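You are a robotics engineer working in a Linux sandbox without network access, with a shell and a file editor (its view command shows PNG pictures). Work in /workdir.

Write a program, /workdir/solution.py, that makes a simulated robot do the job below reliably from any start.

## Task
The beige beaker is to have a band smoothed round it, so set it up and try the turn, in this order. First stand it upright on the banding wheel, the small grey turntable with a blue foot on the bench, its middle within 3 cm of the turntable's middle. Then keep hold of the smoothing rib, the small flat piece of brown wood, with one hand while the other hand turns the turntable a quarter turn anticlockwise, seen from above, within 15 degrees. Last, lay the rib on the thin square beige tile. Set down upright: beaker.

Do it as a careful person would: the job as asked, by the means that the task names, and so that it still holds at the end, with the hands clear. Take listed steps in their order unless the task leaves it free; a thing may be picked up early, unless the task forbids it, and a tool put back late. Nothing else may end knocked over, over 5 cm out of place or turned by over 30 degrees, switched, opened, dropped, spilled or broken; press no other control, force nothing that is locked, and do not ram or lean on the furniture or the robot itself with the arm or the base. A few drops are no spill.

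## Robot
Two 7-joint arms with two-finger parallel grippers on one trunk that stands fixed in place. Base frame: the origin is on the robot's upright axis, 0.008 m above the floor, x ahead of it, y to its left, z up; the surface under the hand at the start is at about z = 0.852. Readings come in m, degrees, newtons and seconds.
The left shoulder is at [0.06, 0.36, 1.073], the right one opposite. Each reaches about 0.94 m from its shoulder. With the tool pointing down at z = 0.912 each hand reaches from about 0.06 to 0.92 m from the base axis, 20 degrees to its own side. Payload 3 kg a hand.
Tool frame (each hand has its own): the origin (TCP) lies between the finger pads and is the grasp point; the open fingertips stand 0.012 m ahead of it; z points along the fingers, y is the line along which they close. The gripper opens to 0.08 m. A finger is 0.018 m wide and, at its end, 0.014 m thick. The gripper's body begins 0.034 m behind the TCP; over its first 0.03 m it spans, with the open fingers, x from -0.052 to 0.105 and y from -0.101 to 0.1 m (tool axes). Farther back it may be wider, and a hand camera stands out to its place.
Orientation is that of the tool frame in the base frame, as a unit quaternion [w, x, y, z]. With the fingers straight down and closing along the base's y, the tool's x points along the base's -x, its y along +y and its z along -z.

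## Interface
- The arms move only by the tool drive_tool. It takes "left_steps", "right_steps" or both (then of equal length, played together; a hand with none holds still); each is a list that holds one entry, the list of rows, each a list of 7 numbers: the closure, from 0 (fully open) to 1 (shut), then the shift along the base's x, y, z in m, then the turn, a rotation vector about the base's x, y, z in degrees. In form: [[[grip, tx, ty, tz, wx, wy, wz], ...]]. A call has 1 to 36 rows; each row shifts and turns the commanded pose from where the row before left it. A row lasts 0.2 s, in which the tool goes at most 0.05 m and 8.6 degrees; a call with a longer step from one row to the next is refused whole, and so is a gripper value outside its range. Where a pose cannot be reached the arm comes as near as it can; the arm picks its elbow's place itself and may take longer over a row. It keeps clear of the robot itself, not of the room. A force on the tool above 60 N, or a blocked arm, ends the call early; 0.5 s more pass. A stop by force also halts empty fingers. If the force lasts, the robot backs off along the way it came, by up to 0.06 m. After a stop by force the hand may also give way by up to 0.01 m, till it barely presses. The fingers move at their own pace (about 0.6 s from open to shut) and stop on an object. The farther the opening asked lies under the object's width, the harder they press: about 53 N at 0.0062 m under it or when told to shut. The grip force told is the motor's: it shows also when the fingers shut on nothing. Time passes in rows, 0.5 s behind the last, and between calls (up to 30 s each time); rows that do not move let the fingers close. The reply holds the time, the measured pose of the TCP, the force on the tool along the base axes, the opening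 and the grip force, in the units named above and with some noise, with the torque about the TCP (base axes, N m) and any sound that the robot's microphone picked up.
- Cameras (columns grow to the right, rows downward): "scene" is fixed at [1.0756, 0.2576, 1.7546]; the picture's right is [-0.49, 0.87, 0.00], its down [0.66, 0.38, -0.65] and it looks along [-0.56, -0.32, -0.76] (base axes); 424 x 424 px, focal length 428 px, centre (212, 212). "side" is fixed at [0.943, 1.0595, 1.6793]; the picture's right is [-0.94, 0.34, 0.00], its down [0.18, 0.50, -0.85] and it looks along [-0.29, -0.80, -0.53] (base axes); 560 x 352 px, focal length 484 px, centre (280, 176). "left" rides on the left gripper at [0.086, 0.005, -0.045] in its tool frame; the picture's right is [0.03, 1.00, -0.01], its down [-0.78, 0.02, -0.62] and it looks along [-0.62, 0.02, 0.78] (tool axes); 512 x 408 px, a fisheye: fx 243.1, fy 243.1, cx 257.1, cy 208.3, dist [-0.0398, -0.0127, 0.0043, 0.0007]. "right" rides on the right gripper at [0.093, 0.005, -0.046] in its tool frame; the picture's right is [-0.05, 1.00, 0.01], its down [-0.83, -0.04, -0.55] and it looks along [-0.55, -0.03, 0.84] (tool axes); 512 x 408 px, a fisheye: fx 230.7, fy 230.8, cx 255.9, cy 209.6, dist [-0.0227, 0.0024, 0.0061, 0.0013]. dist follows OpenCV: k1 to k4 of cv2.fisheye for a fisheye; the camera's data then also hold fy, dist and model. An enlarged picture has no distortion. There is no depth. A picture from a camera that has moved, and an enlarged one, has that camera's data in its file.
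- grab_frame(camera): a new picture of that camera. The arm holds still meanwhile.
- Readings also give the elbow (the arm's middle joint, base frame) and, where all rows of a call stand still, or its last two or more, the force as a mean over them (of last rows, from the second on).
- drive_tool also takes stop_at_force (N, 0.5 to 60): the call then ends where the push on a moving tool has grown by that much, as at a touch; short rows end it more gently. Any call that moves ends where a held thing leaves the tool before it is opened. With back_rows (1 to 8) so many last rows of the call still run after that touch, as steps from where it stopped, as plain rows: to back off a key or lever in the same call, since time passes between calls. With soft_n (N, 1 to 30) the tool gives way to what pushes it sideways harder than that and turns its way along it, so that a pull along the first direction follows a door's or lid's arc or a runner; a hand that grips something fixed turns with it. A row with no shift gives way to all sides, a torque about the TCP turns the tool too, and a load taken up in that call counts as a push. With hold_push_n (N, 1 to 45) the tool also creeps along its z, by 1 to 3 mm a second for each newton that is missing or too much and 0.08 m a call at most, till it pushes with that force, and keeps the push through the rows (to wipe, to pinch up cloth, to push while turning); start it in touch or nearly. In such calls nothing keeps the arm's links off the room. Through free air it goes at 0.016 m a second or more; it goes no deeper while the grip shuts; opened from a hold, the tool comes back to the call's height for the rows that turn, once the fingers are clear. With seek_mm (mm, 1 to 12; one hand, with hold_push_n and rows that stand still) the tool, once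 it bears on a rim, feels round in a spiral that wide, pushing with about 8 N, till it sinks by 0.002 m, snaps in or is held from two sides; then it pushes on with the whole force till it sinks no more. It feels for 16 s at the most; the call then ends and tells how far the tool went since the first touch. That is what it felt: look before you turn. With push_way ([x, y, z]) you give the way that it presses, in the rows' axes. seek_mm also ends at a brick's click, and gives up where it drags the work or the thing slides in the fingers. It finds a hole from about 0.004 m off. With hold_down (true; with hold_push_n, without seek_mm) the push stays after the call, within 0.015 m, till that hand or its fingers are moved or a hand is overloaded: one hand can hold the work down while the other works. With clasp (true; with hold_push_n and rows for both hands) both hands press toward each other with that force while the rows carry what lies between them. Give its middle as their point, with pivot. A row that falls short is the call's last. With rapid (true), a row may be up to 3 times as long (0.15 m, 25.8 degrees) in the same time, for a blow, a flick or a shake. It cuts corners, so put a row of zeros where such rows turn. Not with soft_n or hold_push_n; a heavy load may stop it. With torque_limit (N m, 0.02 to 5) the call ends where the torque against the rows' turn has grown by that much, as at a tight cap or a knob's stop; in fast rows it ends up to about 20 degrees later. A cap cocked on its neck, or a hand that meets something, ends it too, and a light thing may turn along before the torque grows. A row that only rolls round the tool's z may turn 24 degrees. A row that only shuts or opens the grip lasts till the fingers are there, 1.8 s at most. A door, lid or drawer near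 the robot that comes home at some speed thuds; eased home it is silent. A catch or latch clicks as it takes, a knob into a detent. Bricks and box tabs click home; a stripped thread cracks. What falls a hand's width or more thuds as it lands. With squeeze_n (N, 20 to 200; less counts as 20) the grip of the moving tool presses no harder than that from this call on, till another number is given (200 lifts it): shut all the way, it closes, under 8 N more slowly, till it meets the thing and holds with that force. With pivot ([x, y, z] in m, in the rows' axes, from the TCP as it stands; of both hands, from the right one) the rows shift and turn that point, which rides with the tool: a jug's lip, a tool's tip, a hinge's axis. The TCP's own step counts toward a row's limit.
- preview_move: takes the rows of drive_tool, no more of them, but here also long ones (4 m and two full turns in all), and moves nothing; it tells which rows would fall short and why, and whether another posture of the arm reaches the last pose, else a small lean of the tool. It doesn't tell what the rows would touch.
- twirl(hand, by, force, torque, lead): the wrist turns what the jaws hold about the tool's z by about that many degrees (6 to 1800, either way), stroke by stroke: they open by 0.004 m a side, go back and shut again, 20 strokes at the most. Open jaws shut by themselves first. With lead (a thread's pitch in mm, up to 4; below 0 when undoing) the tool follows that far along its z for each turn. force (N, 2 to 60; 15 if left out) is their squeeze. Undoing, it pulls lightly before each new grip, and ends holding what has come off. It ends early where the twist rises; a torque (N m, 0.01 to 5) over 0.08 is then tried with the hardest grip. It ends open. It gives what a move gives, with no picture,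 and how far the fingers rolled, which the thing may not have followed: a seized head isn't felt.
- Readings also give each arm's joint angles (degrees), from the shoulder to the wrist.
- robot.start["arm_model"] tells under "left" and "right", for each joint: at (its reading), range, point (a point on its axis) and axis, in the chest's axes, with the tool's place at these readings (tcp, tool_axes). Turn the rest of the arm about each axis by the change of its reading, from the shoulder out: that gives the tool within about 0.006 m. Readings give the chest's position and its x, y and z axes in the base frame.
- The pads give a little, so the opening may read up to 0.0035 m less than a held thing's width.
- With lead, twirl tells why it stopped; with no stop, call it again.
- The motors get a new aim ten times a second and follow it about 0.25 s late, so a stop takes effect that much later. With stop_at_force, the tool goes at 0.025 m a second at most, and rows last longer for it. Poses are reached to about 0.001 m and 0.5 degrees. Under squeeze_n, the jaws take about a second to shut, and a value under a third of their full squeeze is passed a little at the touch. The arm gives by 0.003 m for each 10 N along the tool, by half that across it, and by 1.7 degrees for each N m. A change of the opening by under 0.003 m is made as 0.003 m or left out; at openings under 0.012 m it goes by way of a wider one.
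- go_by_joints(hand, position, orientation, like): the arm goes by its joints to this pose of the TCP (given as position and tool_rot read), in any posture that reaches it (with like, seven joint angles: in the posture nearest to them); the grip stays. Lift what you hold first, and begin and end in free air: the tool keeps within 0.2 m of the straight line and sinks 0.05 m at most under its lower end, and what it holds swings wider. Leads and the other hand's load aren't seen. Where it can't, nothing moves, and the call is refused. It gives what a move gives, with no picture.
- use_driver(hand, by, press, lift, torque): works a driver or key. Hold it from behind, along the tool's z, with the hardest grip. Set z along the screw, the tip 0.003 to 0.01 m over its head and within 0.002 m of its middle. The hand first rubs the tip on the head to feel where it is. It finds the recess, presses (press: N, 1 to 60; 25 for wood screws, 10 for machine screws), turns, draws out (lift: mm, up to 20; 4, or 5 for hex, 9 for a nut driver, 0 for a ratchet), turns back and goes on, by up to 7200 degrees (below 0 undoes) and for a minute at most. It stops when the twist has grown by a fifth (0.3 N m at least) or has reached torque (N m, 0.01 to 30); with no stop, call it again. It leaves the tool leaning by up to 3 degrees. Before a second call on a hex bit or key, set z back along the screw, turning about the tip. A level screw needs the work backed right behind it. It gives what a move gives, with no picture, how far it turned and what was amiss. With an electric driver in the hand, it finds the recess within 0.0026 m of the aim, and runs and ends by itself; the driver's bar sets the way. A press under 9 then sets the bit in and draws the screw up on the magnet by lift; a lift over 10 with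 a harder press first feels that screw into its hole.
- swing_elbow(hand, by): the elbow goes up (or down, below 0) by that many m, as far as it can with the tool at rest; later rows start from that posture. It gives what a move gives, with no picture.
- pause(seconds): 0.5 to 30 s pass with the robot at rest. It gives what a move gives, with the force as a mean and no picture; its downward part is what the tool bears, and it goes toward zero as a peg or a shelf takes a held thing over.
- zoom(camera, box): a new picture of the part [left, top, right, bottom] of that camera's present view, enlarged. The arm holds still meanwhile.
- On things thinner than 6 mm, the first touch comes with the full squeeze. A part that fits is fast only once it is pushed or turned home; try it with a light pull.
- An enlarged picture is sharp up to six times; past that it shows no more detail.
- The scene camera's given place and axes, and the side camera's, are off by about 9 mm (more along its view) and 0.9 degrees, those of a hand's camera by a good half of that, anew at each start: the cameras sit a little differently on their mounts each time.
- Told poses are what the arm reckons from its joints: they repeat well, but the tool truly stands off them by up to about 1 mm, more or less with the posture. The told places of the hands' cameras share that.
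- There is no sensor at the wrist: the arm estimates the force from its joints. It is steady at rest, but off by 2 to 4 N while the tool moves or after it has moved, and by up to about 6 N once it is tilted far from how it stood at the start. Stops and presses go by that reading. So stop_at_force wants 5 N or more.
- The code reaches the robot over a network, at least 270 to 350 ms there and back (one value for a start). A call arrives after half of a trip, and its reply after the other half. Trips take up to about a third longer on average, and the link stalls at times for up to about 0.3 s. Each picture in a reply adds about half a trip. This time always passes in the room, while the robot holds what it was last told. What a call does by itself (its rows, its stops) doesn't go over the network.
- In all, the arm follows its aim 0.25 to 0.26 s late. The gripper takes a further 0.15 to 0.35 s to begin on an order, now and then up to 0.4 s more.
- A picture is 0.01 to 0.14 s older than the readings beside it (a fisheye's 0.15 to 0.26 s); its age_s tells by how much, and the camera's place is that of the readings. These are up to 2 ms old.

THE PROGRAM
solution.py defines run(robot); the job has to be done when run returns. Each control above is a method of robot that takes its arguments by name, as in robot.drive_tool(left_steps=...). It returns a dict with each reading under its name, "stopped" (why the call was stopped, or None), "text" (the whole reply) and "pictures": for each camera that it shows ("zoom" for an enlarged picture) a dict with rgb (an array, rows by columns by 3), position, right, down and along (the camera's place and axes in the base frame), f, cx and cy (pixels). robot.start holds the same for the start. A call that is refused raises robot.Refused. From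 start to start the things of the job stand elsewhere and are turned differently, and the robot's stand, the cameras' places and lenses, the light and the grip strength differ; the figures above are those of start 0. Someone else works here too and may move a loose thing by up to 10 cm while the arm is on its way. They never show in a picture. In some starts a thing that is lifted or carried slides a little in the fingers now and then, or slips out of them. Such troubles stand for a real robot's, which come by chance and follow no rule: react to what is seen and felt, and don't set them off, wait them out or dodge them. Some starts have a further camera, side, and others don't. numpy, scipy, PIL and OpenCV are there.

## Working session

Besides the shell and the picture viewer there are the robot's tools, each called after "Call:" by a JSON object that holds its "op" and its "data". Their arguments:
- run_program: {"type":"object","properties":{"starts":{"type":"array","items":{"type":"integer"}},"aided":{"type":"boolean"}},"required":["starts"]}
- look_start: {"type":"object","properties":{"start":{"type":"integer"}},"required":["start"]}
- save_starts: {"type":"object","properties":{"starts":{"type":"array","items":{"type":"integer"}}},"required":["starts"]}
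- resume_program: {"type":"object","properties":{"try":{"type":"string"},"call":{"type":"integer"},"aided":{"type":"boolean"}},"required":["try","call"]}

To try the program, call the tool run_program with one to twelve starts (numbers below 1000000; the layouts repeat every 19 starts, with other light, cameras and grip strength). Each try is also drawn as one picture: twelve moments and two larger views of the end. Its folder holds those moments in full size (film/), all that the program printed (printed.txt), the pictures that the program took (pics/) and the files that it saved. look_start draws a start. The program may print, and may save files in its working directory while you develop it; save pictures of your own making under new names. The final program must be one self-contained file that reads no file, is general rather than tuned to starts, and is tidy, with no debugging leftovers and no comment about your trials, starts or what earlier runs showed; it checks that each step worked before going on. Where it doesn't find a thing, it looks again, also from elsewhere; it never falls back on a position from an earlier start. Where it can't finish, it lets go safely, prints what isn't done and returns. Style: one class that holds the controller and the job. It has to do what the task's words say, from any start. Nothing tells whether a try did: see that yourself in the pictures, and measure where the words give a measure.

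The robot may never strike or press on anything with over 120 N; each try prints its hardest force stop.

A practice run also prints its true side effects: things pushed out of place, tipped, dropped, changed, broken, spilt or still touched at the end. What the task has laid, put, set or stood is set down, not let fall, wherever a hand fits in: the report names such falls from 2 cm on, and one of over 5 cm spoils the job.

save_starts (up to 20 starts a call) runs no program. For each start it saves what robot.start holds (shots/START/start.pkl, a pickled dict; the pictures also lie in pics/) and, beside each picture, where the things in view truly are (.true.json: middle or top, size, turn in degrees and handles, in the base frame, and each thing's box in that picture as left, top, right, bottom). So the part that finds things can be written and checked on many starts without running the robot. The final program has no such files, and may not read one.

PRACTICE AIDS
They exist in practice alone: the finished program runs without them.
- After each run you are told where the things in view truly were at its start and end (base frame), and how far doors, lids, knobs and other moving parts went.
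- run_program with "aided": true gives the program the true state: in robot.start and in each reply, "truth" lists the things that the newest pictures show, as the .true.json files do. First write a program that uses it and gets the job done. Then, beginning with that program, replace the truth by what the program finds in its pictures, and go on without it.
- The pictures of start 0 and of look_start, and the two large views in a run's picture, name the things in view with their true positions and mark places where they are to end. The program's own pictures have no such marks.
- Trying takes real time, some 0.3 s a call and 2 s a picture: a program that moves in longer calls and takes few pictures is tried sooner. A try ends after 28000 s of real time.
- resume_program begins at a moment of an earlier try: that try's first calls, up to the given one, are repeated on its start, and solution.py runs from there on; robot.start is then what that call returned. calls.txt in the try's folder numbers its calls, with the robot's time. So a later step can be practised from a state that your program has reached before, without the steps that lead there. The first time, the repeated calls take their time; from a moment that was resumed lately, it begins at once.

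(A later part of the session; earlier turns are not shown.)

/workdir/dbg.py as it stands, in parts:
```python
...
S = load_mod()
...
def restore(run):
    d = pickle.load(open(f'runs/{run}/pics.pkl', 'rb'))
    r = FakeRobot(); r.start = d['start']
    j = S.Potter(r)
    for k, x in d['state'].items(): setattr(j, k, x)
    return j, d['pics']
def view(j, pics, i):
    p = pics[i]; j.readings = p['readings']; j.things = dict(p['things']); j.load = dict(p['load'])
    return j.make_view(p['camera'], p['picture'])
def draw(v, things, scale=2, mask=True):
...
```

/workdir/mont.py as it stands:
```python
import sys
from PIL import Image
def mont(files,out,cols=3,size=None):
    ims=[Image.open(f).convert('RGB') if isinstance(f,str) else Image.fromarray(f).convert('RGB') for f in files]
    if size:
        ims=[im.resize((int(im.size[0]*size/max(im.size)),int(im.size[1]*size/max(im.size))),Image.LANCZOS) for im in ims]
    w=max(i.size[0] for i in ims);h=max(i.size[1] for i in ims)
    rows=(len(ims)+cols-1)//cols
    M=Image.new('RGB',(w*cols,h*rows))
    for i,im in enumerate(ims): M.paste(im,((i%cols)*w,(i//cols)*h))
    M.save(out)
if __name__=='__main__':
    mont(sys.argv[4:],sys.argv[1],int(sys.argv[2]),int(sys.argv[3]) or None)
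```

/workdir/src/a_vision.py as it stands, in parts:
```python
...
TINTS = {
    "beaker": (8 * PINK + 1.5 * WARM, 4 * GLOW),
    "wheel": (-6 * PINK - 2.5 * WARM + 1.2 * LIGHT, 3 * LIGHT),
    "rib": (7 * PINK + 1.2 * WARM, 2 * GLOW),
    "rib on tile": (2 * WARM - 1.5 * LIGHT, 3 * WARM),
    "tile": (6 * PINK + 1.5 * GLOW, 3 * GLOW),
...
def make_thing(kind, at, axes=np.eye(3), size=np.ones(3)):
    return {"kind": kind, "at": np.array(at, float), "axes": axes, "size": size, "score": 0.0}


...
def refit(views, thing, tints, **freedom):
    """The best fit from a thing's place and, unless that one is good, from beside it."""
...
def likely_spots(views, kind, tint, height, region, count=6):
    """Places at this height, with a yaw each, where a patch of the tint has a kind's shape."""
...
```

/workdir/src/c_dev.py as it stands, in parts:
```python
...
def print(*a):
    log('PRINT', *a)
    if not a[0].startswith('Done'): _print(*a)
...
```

View /tmp/m.png

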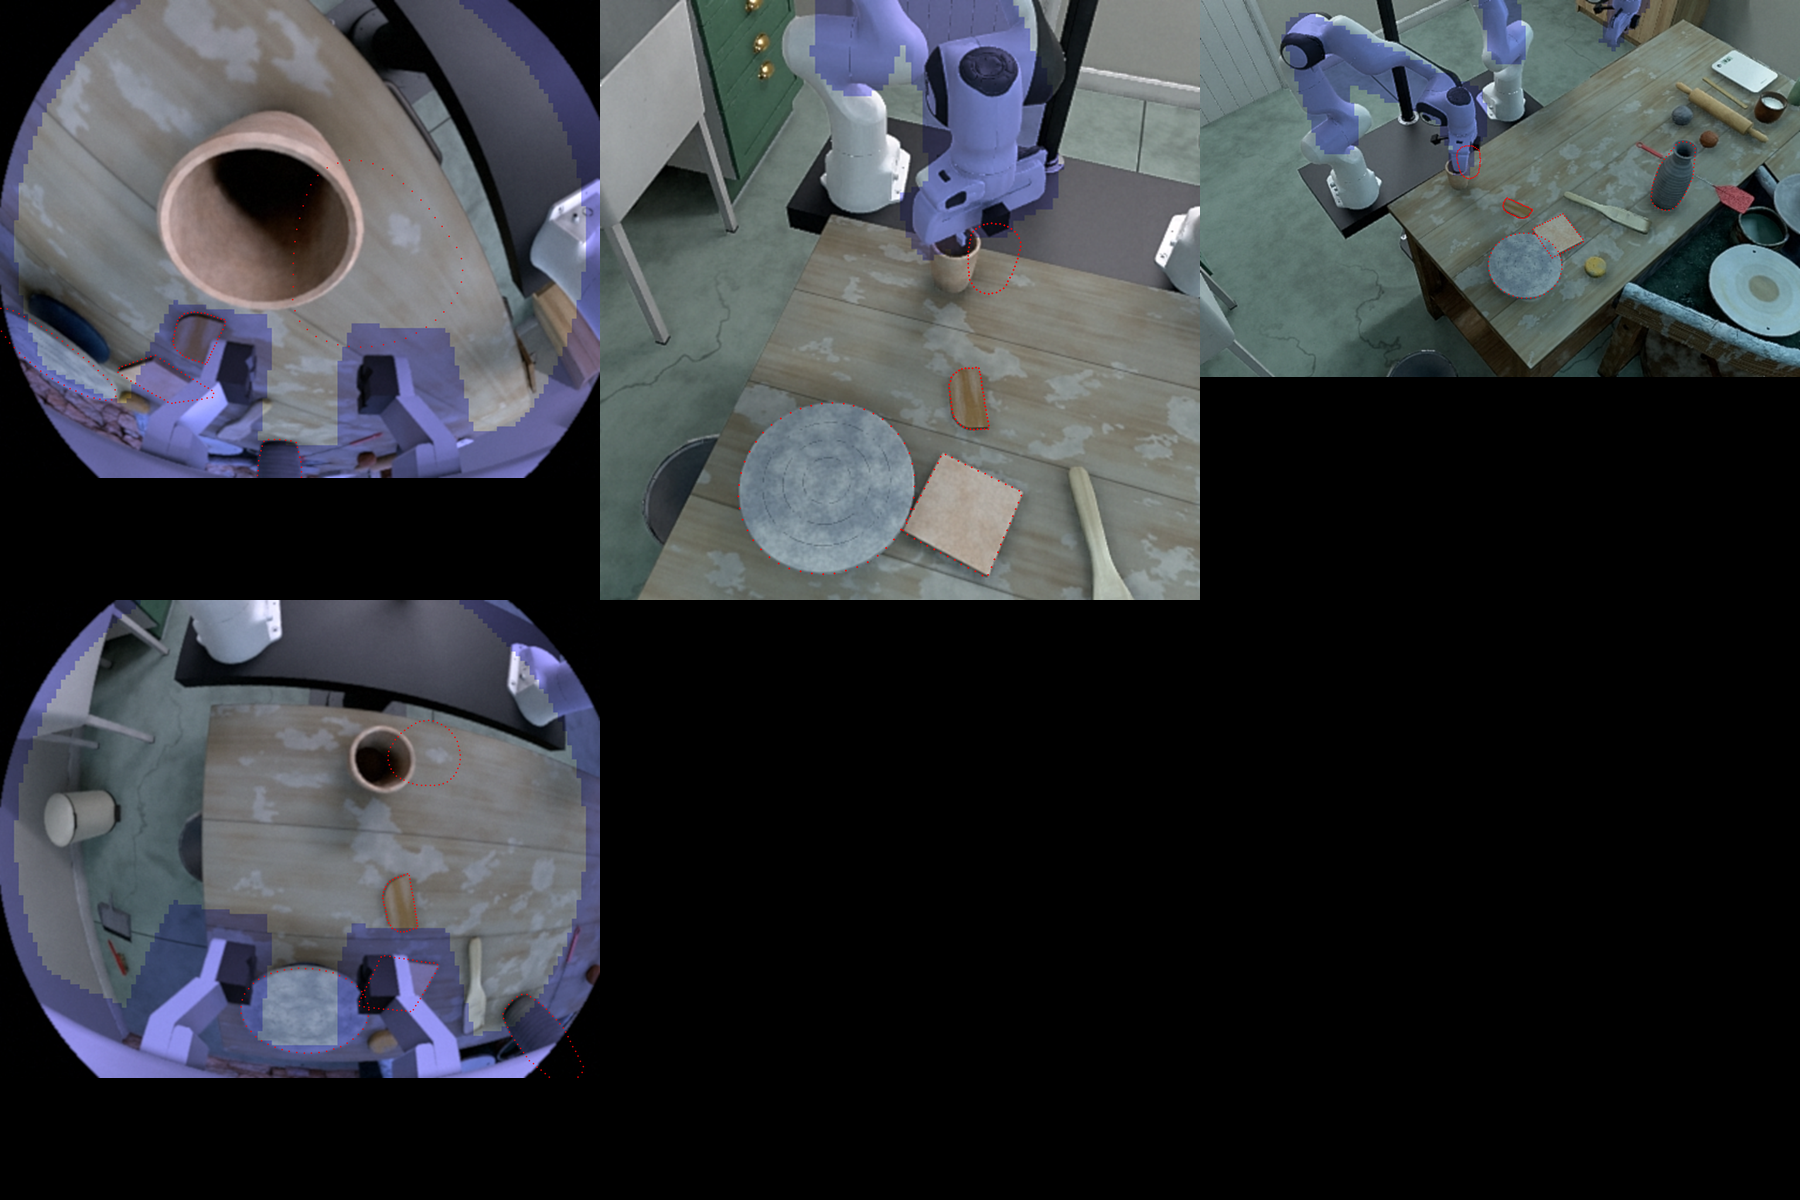

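```bash
cd /workdir && cat > t20.py <<'EOF'
from dbg import *
import time
j, pics = restore('005_start4')
vs = [view(j, pics, i) for i in (10, 11, 12, 13,14,15)]
size = j.things['beaker']['size']; print(size, j.bench)
T = S.TINTS['beaker']
true = S.make_thing('beaker', [0.342, -0.089, j.bench + 0.0475 * size[2]], size=size)
for sub in ([0], [0,1,2], [0,3,4,5], [3], [4], [5]):
    v = [vs[i] for i in sub]
    f = S.refit(v, true, T); print(sub, f['at'], f['score'])
    f = S.refit(v, true, T, stretch=(0.03,0.03), shift=(0.05,0.05,0.003)); print(sub, f['at'], f['score'], f['size'])
    print([np.round(a,3) for a, y in S.likely_spots(v, 'beaker', T[0], j.bench + 0.048, j.bench_top)])
f = S.refit(vs[:3], true, T)
mont([draw(v, [f]) for v in vs], '/tmp/m.png', 3, 600)
EOF
python3 t20.py; grep -o '"beaker[^}]*}' shots/4/pics/*scene.true.json | head -2; python3 -c "
import json,glob
d=json.load(open(glob.glob('/workdir/shots/4/pics/*scene.true.json')[0])); print(str(d)[:1500])"
```

```text
[1.02169854 1.02169854 1.01576626] 0.8708319275404507
[0] [ 0.34229619 -0.08677063  0.91908082] 0.75
[0] [ 0.34212842 -0.08679611  0.91749356] 1.0 [1.00769894 1.00769894 1.00815999]
[array([ 0.39 , -0.06 ,  0.919]), array([0.185, 0.24 , 0.919]), array([ 0.345, -0.085,  0.919]), array([ 0.345, -0.035,  0.919]), array([0.195, 0.19 , 0.919]), array([ 0.39 , -0.11 ,  0.919])]
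[0, 1, 2] [ 0.34202974 -0.08687434  0.91908082] 0.6666666666666666
[0, 1, 2] [ 0.34154256 -0.08720039  0.91855952] 0.7722772277227723 [0.99849957 0.99849957 1.00485566]
[array([0.995, 0.555, 0.919]), array([1.   , 0.605, 0.919]), array([ 0.575, -0.01 ,  0.919]), array([ 0.955, -0.355,  0.919]), array([0.755, 0.025, 0.919]), array([0.66 , 0.51 , 0.919])]
[0, 3, 4, 5] [ 0.34076219 -0.08728424  0.91908082] 0.8064516129032258
[0, 3, 4, 5] [ 0.34084993 -0.08754989  0.91945221] 0.8624338624338624 [0.99162275 0.99162275 1.00571994]
[array([0.995, 0.555, 0.919]), array([1.   , 0.605, 0.919]), array([ 0.955, -0.355,  0.919]), array([ 0.575, -0.01 ,  0.919]), array([0.66 , 0.51 , 0.919]), array([0.755, 0.02 , 0.919])]
[3] [ 0.34019239 -0.0876824   0.91908082] 0.9583333333333334
[3] [ 0.34032138 -0.08761649  0.91859752] 0.9583333333333334 [1.00668173 1.00668173 1.0094923 ]
[array([ 0.335, -0.08 ,  0.919]), array([ 0.53 , -0.015,  0.919]), array([ 0.33 , -0.275,  0.919]), array([ 0.305, -0.12 ,  0.919]), array([ 0.305, -0.04 ,  0.919]), array([ 0.365, -0.04 ,  0.919])]
[4] [ 0.3388232  -0.08848205  0.91908082] 0.875
[4] [ 0.33869489 -0.08851953  0.91909781] 0.8958333333333334 [1.02268014 1.02268014 1.01383892]
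[array([0.575, 0.005, 0.919]), array([ 0.295, -0.095,  0.919]), array([0.755, 0.05 , 0.919]), array([0.715, 0.015, 0.919]), array([0.195, 0.21 , 0.919]), array([ 0.36 , -0.08 ,  0.919])]
[5] [ 0.33883577 -0.08669419  0.91908082] 0.7727272727272727
[5] [ 0.33900919 -0.08666487  0.91911668] 0.7727272727272727 [1.02165568 1.02165568 1.01421124]
[array([0.995, 0.555, 0.919]), array([0.76 , 0.025, 0.919]), array([ 0.575, -0.02 ,  0.919]), array([ 0.305, -0.07 ,  0.919]), array([ 0.955, -0.355,  0.919]), array([1.   , 0.605, 0.919])]
{'time_s': 0.0, 'things': [{'name': 'biscuit beaker', 'centre': [0.325, -0.029, 0.918], 'size': [0.078, 0.078, 0.095], 'yaw': 0.0, 'tilt': 0, 'foot_top_z': [0.87, 0.965], 'box': [261, 159, 297, 208]}, {'name': 'banding wheel', 'top': [0.757, -0.139, 0.933], 'size': [0.15, 0.15], 'yaw': -79.0}, {'name': 'wooden rib', 'centre': [0.554, -0.005, 0.873], 'size': [0.1, 0.05, 0.006], 'yaw': -157.0, 'tilt': 0, 'foot_top_z': [0.87, 0.876], 'box': [247, 259, 275, 304]}, {'name': 'banding wheel top', 'centre': [0.757, -0.139, 0.925], 'handles': [[0.649, -0.159, 0.927]], 'moves': 'turns', 'axis': [0.0, 0.0, 1.0], 'pivot': [0.757, -0.139, 0.919], 'now': -0.0, 'shut_open': [0.0, 360.0], 'box': [98, 285, 222, 406]}, {'name': 'large biscuit tile', 'centre': [0.72, 0.035, 0.875], 'size': [0.12, 0.12, 0.011], 'yaw': 171.0, 'tilt': 0, 'foot_top_z': [0.87, 0.881], 'box': [214, 320, 299, 408]}, {'name': 'wooden paddle', 'centre': [0.751, 0.226, 0.878], 'size': [0.303, 0.057, 0.016], 'yaw': 24.0, 'tilt': 0, 'foot_top_z': [0.87, 0.886], 'box': [330, 329, 377, 424]}, {'name': 'slim clay bottle', 'centre': [0.839, 0.419, 0.999], 'corners': [[0.893, 0.406, 0.974], [0.851, 0.472, 0.974], [0.785, 0.431, 0.974], [0.827, 0.365, 0.974]], 'top_z': 1.133}]}
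```

```bash
cd /workdir && cut -c1-170 runs/005_start13/log.txt
```

```text
11 search wheel -> <wheel [0.787, -0.239, 0.921] yaw24 lean0 s1.00 sc0.92> p9
11 search tile -> <tile [0.802, -0.078, 0.865] yaw-11 lean0 s0.97 sc0.88> p9
11 search beaker -> <beaker [0.386, 0.134, 0.907] yaw-3 lean0 s1.00 sc0.93> p9
11 search rib -> <rib [0.521, 0.209, 0.863] yaw-122 lean0 s0.99 sc0.92> p9
11 search bottle -> <bottle [0.885, 0.322, 0.99] yaw-10 lean0 s0.98 sc0.68> p9
PRINT Done: find the things.
22   travel left [0.380 0.600 1.190 20 0 0] -> True [-19 -30 -14 130  -7  80 -10]
22  choose right -> plan[0.355 0.151 0.937 60 0 -5]
27  travel right [0.355 0.151 0.999 60 0 -5] -> True [ 32  14  31 114 -14  55  11]
27  confirm beaker -> True <beaker [0.386, 0.135, 0.907] yaw2 lean0 s1.00 sc1.00> p10
33  feel right [0.355 0.152 0.937 60 0 -5] 0.0060 -> True [0.355 0.153 0.936 60 -0 -5]
34  set_fingers right 0 -> 0.0071
34  check_load right -> True <beaker [0.384, 0.138, 0.909] yaw4 lean3 s1.00 sc1.00> p11
34 grasp right beaker rim_grasps -> True
36  choose right -> plan[0.776 -0.208 0.997 15 -3 -6]
43  travel right [0.776 -0.208 1.027 15 -3 -6] -> True [  7  34   8  77 -12  67   4]
43  check_load right -> True <beaker [0.788, -0.24, 0.992] yaw-42 lean6 s1.00 sc0.61> p12
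43  confirm wheel -> True <wheel [0.787, -0.239, 0.921] yaw26 lean0 s1.00 sc0.97> p12
47  feel right [0.772 -0.206 0.989 15 -8 -9] 0.0280 -> True [0.772 -0.205 1.013 15 -7 -9]
49  set_fingers right 0.0288 -> 0.0289
50  confirm beaker -> False <beaker [0.787, -0.239, 0.981] yaw-42 lean0 s1.00 sc0.00> p13
50  search beaker -> <beaker [0.79, -0.24, 0.97] yaw-1 lean0 s1.00 sc0.98> p15
50  search beaker -> <beaker [0.79, -0.24, 0.97] yaw-1 lean0 s1.00 sc0.98> p15
50 put right middle wheel -> True
PRINT Done: stand the beaker on the wheel.
60   travel right [0.380 -0.600 1.190 -20 0 0] -> True [-19 -30 -14 130  -7  80 -10]
60  choose left -> plan[0.521 0.209 0.872 58 0 0]
65  travel left [0.521 0.209 0.927 58 0 0] -> True [ -6   2  24 140  -2  38  77]
65  confirm rib -> True <rib [0.52, 0.211, 0.863] yaw-122 lean0 s0.99 sc1.00> p16
71  feel left [0.520 0.211 0.858 58 0 0] 0.0185 -> True [0.520 0.210 0.871 58 0 0]
74  set_fingers left 0 -> 0.0483
74  check_load left -> True <rib [0.52, 0.211, 0.863] yaw-122 lean0 s0.99 sc1.00> p17
74 grasp left rib edge_grasps -> True
78  travel left [0.460 0.250 0.912 61 0 0] -> True [ -6  -7  22 153   4  33  73]
82  travel right [0.708 -0.253 1.066 9 0 0] -> True [ 4 20  6 93 -2 68  1]
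82  confirm beaker -> True <beaker [0.79, -0.239, 0.97] yaw-4 lean0 s1.00 sc0.77> p18
82  confirm wheel -> True <wheel [0.787, -0.239, 0.921] yaw24 lean0 s1.00 sc0.92> p18
82 wheel_angle -> 4.0000
82  choose right -> plan[0.700 -0.201 0.936 -24 -19 0]
87  travel right [0.700 -0.201 0.966 -24 -19 0] -> True [ 15  20   0 112 -21  35  55]
87  confirm wheel -> True <wheel [0.791, -0.241, 0.921] yaw37 lean0 s1.00 sc0.75> p19
90  feel right [0.704 -0.203 0.924 -24 -19 0] 0.0200 -> True [0.703 -0.200 0.937 -24 -19 -0]
99 stroke 86.0000 -> None
103  travel right [0.712 -0.254 1.066 9 0 0] -> True [-13  22  26  92 -10  68   6]
103  confirm beaker -> True <beaker [0.786, -0.235, 0.97] yaw-10 lean0 s1.00 sc0.88> p20
103  confirm wheel -> True <wheel [0.787, -0.239, 0.921] yaw36 lean0 s1.00 sc0.97> p20
103 wheel_angle -> 95.0000
PRINT Done: turn the wheel while holding the rib.
108 travel right [0.380 -0.600 1.190 -20 0 0] -> True [-40 -29   2 130   1  79 -18]
108  choose left -> None
108 put left near_middle tile -> False
108  choose left -> plan[0.505 -0.106 0.872 -45 0 0]
113  travel left [0.505 -0.106 0.902 -45 0 0] -> True [ 14  34  36 105 -25  50  17]
113  check_load left -> True <rib [0.505, -0.105, 0.892] yaw135 lean0 s0.99 sc0.00> p21
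118  feel left [0.505 -0.106 0.858 -45 0 0] 0.0280 -> True [0.505 -0.106 0.872 -45 0 0]
120  set_fingers left 0.0703 -> 0.0700
121  confirm rib -> True <rib [0.505, -0.105, 0.863] yaw135 lean0 s0.99 sc0.98> p22
121 put left free_spots -> True
129   travel left [0.380 0.600 1.190 20 0 0] -> True [-35 -29  -2 130  -1  79 -17]
129  choose right -> plan[0.505 -0.105 0.872 -45 0 0]
135  travel right [0.505 -0.105 0.927 -45 0 0] -> True [-22  10  51 134 -12  40  84]
135  confirm rib -> True <rib [0.506, -0.106, 0.863] yaw135 lean0 s0.99 sc0.98> p23
140  feel right [0.506 -0.106 0.858 -45 0 0] 0.0185 -> True [0.505 -0.106 0.872 -45 -0 -0]
143  set_fingers right 0 -> 0.0483
143  check_load right -> True <rib [0.506, -0.106, 0.863] yaw135 lean0 s0.99 sc0.98> p24
143 grasp right rib edge_grasps -> True
145  choose right -> plan[0.800 -0.070 0.884 -60 0 -0]
149  travel right [0.800 -0.070 0.914 -60 0 -0] -> True [  8  65  31  45 -28  76  90]
149  check_load right -> True <rib [0.801, -0.071, 0.904] yaw120 lean0 s0.99 sc0.00> p25
149  confirm tile -> True <tile [0.799, -0.077, 0.865] yaw-11 lean0 s0.97 sc1.00> p25
153  feel right [0.798 -0.069 0.870 -60 0 -0] 0.0280 -> True [0.797 -0.069 0.884 -60 0 -0]
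155  set_fingers right 0.0699 -> 0.0700
157  confirm rib -> True <rib [0.798, -0.071, 0.874] yaw121 lean0 s0.99 sc0.98> p26
157 put right near_middle tile -> True
PRINT Done: lay the rib on the tile.
   !! right hand out of reach, approached as far as the arm can:row 3 (row 3: the arm is stretched; short by 0.028 m and 0.0 degrees) [0.795 -0.069 1.009 -60 0 -0]
159 travel right [0.380 -0.600 1.190 -20 0 0] -> False [ 16  67  24  22 -22  92  85]
```

```bash
cd /workdir && python3 dbg.py 005_start13 11 12 13 18 19 25; grep -n "check_load\|feel\|wheel_angle\|confirm" runs/005_start8/log.txt | cut -c1-150
```

```text
10:27  confirm beaker -> True <beaker [0.447, -0.172, 0.912] yaw15 lean0 s1.00 sc1.00> p10
11:33  feel right [0.430 -0.141 0.942 30 0 -5] 0.0060 -> True [0.429 -0.140 0.942 30 0 -5]
13:35  check_load right -> True <beaker [0.447, -0.168, 0.913] yaw16 lean4 s1.00 sc1.00> p11
17:42  check_load right -> True <beaker [0.811, -0.157, 1.006] yaw46 lean0 s1.00 sc0.00> p12
18:42  confirm wheel -> True <wheel [0.811, -0.157, 0.926] yaw6 lean0 s1.00 sc0.95> p12
19:46  feel right [0.780 -0.143 0.989 60 -3 -7] 0.0280 -> True [0.780 -0.143 1.006 60 -3 -7]
21:50  confirm beaker -> False <beaker [0.811, -0.158, 0.979] yaw46 lean0 s1.00 sc0.00> p13
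29:65  confirm rib -> True <rib [0.514, 0.428, 0.868] yaw-27 lean0 s0.98 sc0.96> p16
30:71  feel left [0.514 0.428 0.863 -27 0 0] 0.0185 -> True [0.514 0.428 0.877 -27 0 -0]
32:75  check_load left -> True <rib [0.513, 0.431, 0.87] yaw-26 lean3 s0.98 sc1.00> p17
35:82  confirm beaker -> True <beaker [0.812, -0.156, 0.976] yaw22 lean0 s1.00 sc0.85> p18
36:82  confirm wheel -> True <wheel [0.813, -0.157, 0.926] yaw4 lean0 s1.00 sc0.94> p18
37:82 wheel_angle -> 1.0000
40:87  confirm wheel -> True <wheel [0.817, -0.16, 0.926] yaw-21 lean0 s1.00 sc0.75> p19
41:91  feel right [0.734 -0.113 0.929 -29 -19 0] 0.0200 -> True [0.732 -0.112 0.943 -29 -19 0]
44:104  confirm beaker -> True <beaker [0.811, -0.157, 0.976] yaw9 lean0 s1.00 sc0.88> p20
45:104  confirm wheel -> True <wheel [0.813, -0.157, 0.926] yaw-21 lean0 s1.00 sc0.95> p20
46:104 wheel_angle -> 93.0000
51:114  check_load left -> True <rib [0.462, 0.082, 0.909] yaw-30 lean0 s0.98 sc0.00> p21
52:114  confirm tile -> True <tile [0.463, 0.083, 0.87] yaw99 lean0 s1.00 sc1.00> p21
53:119  feel left [0.463 0.080 0.873 -30 -1 3] 0.0280 -> True [0.464 0.080 0.890 -30 -1 2]
55:122  confirm rib -> True <rib [0.461, 0.084, 0.882] yaw-29 lean0 s0.98 sc0.92> p22
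```

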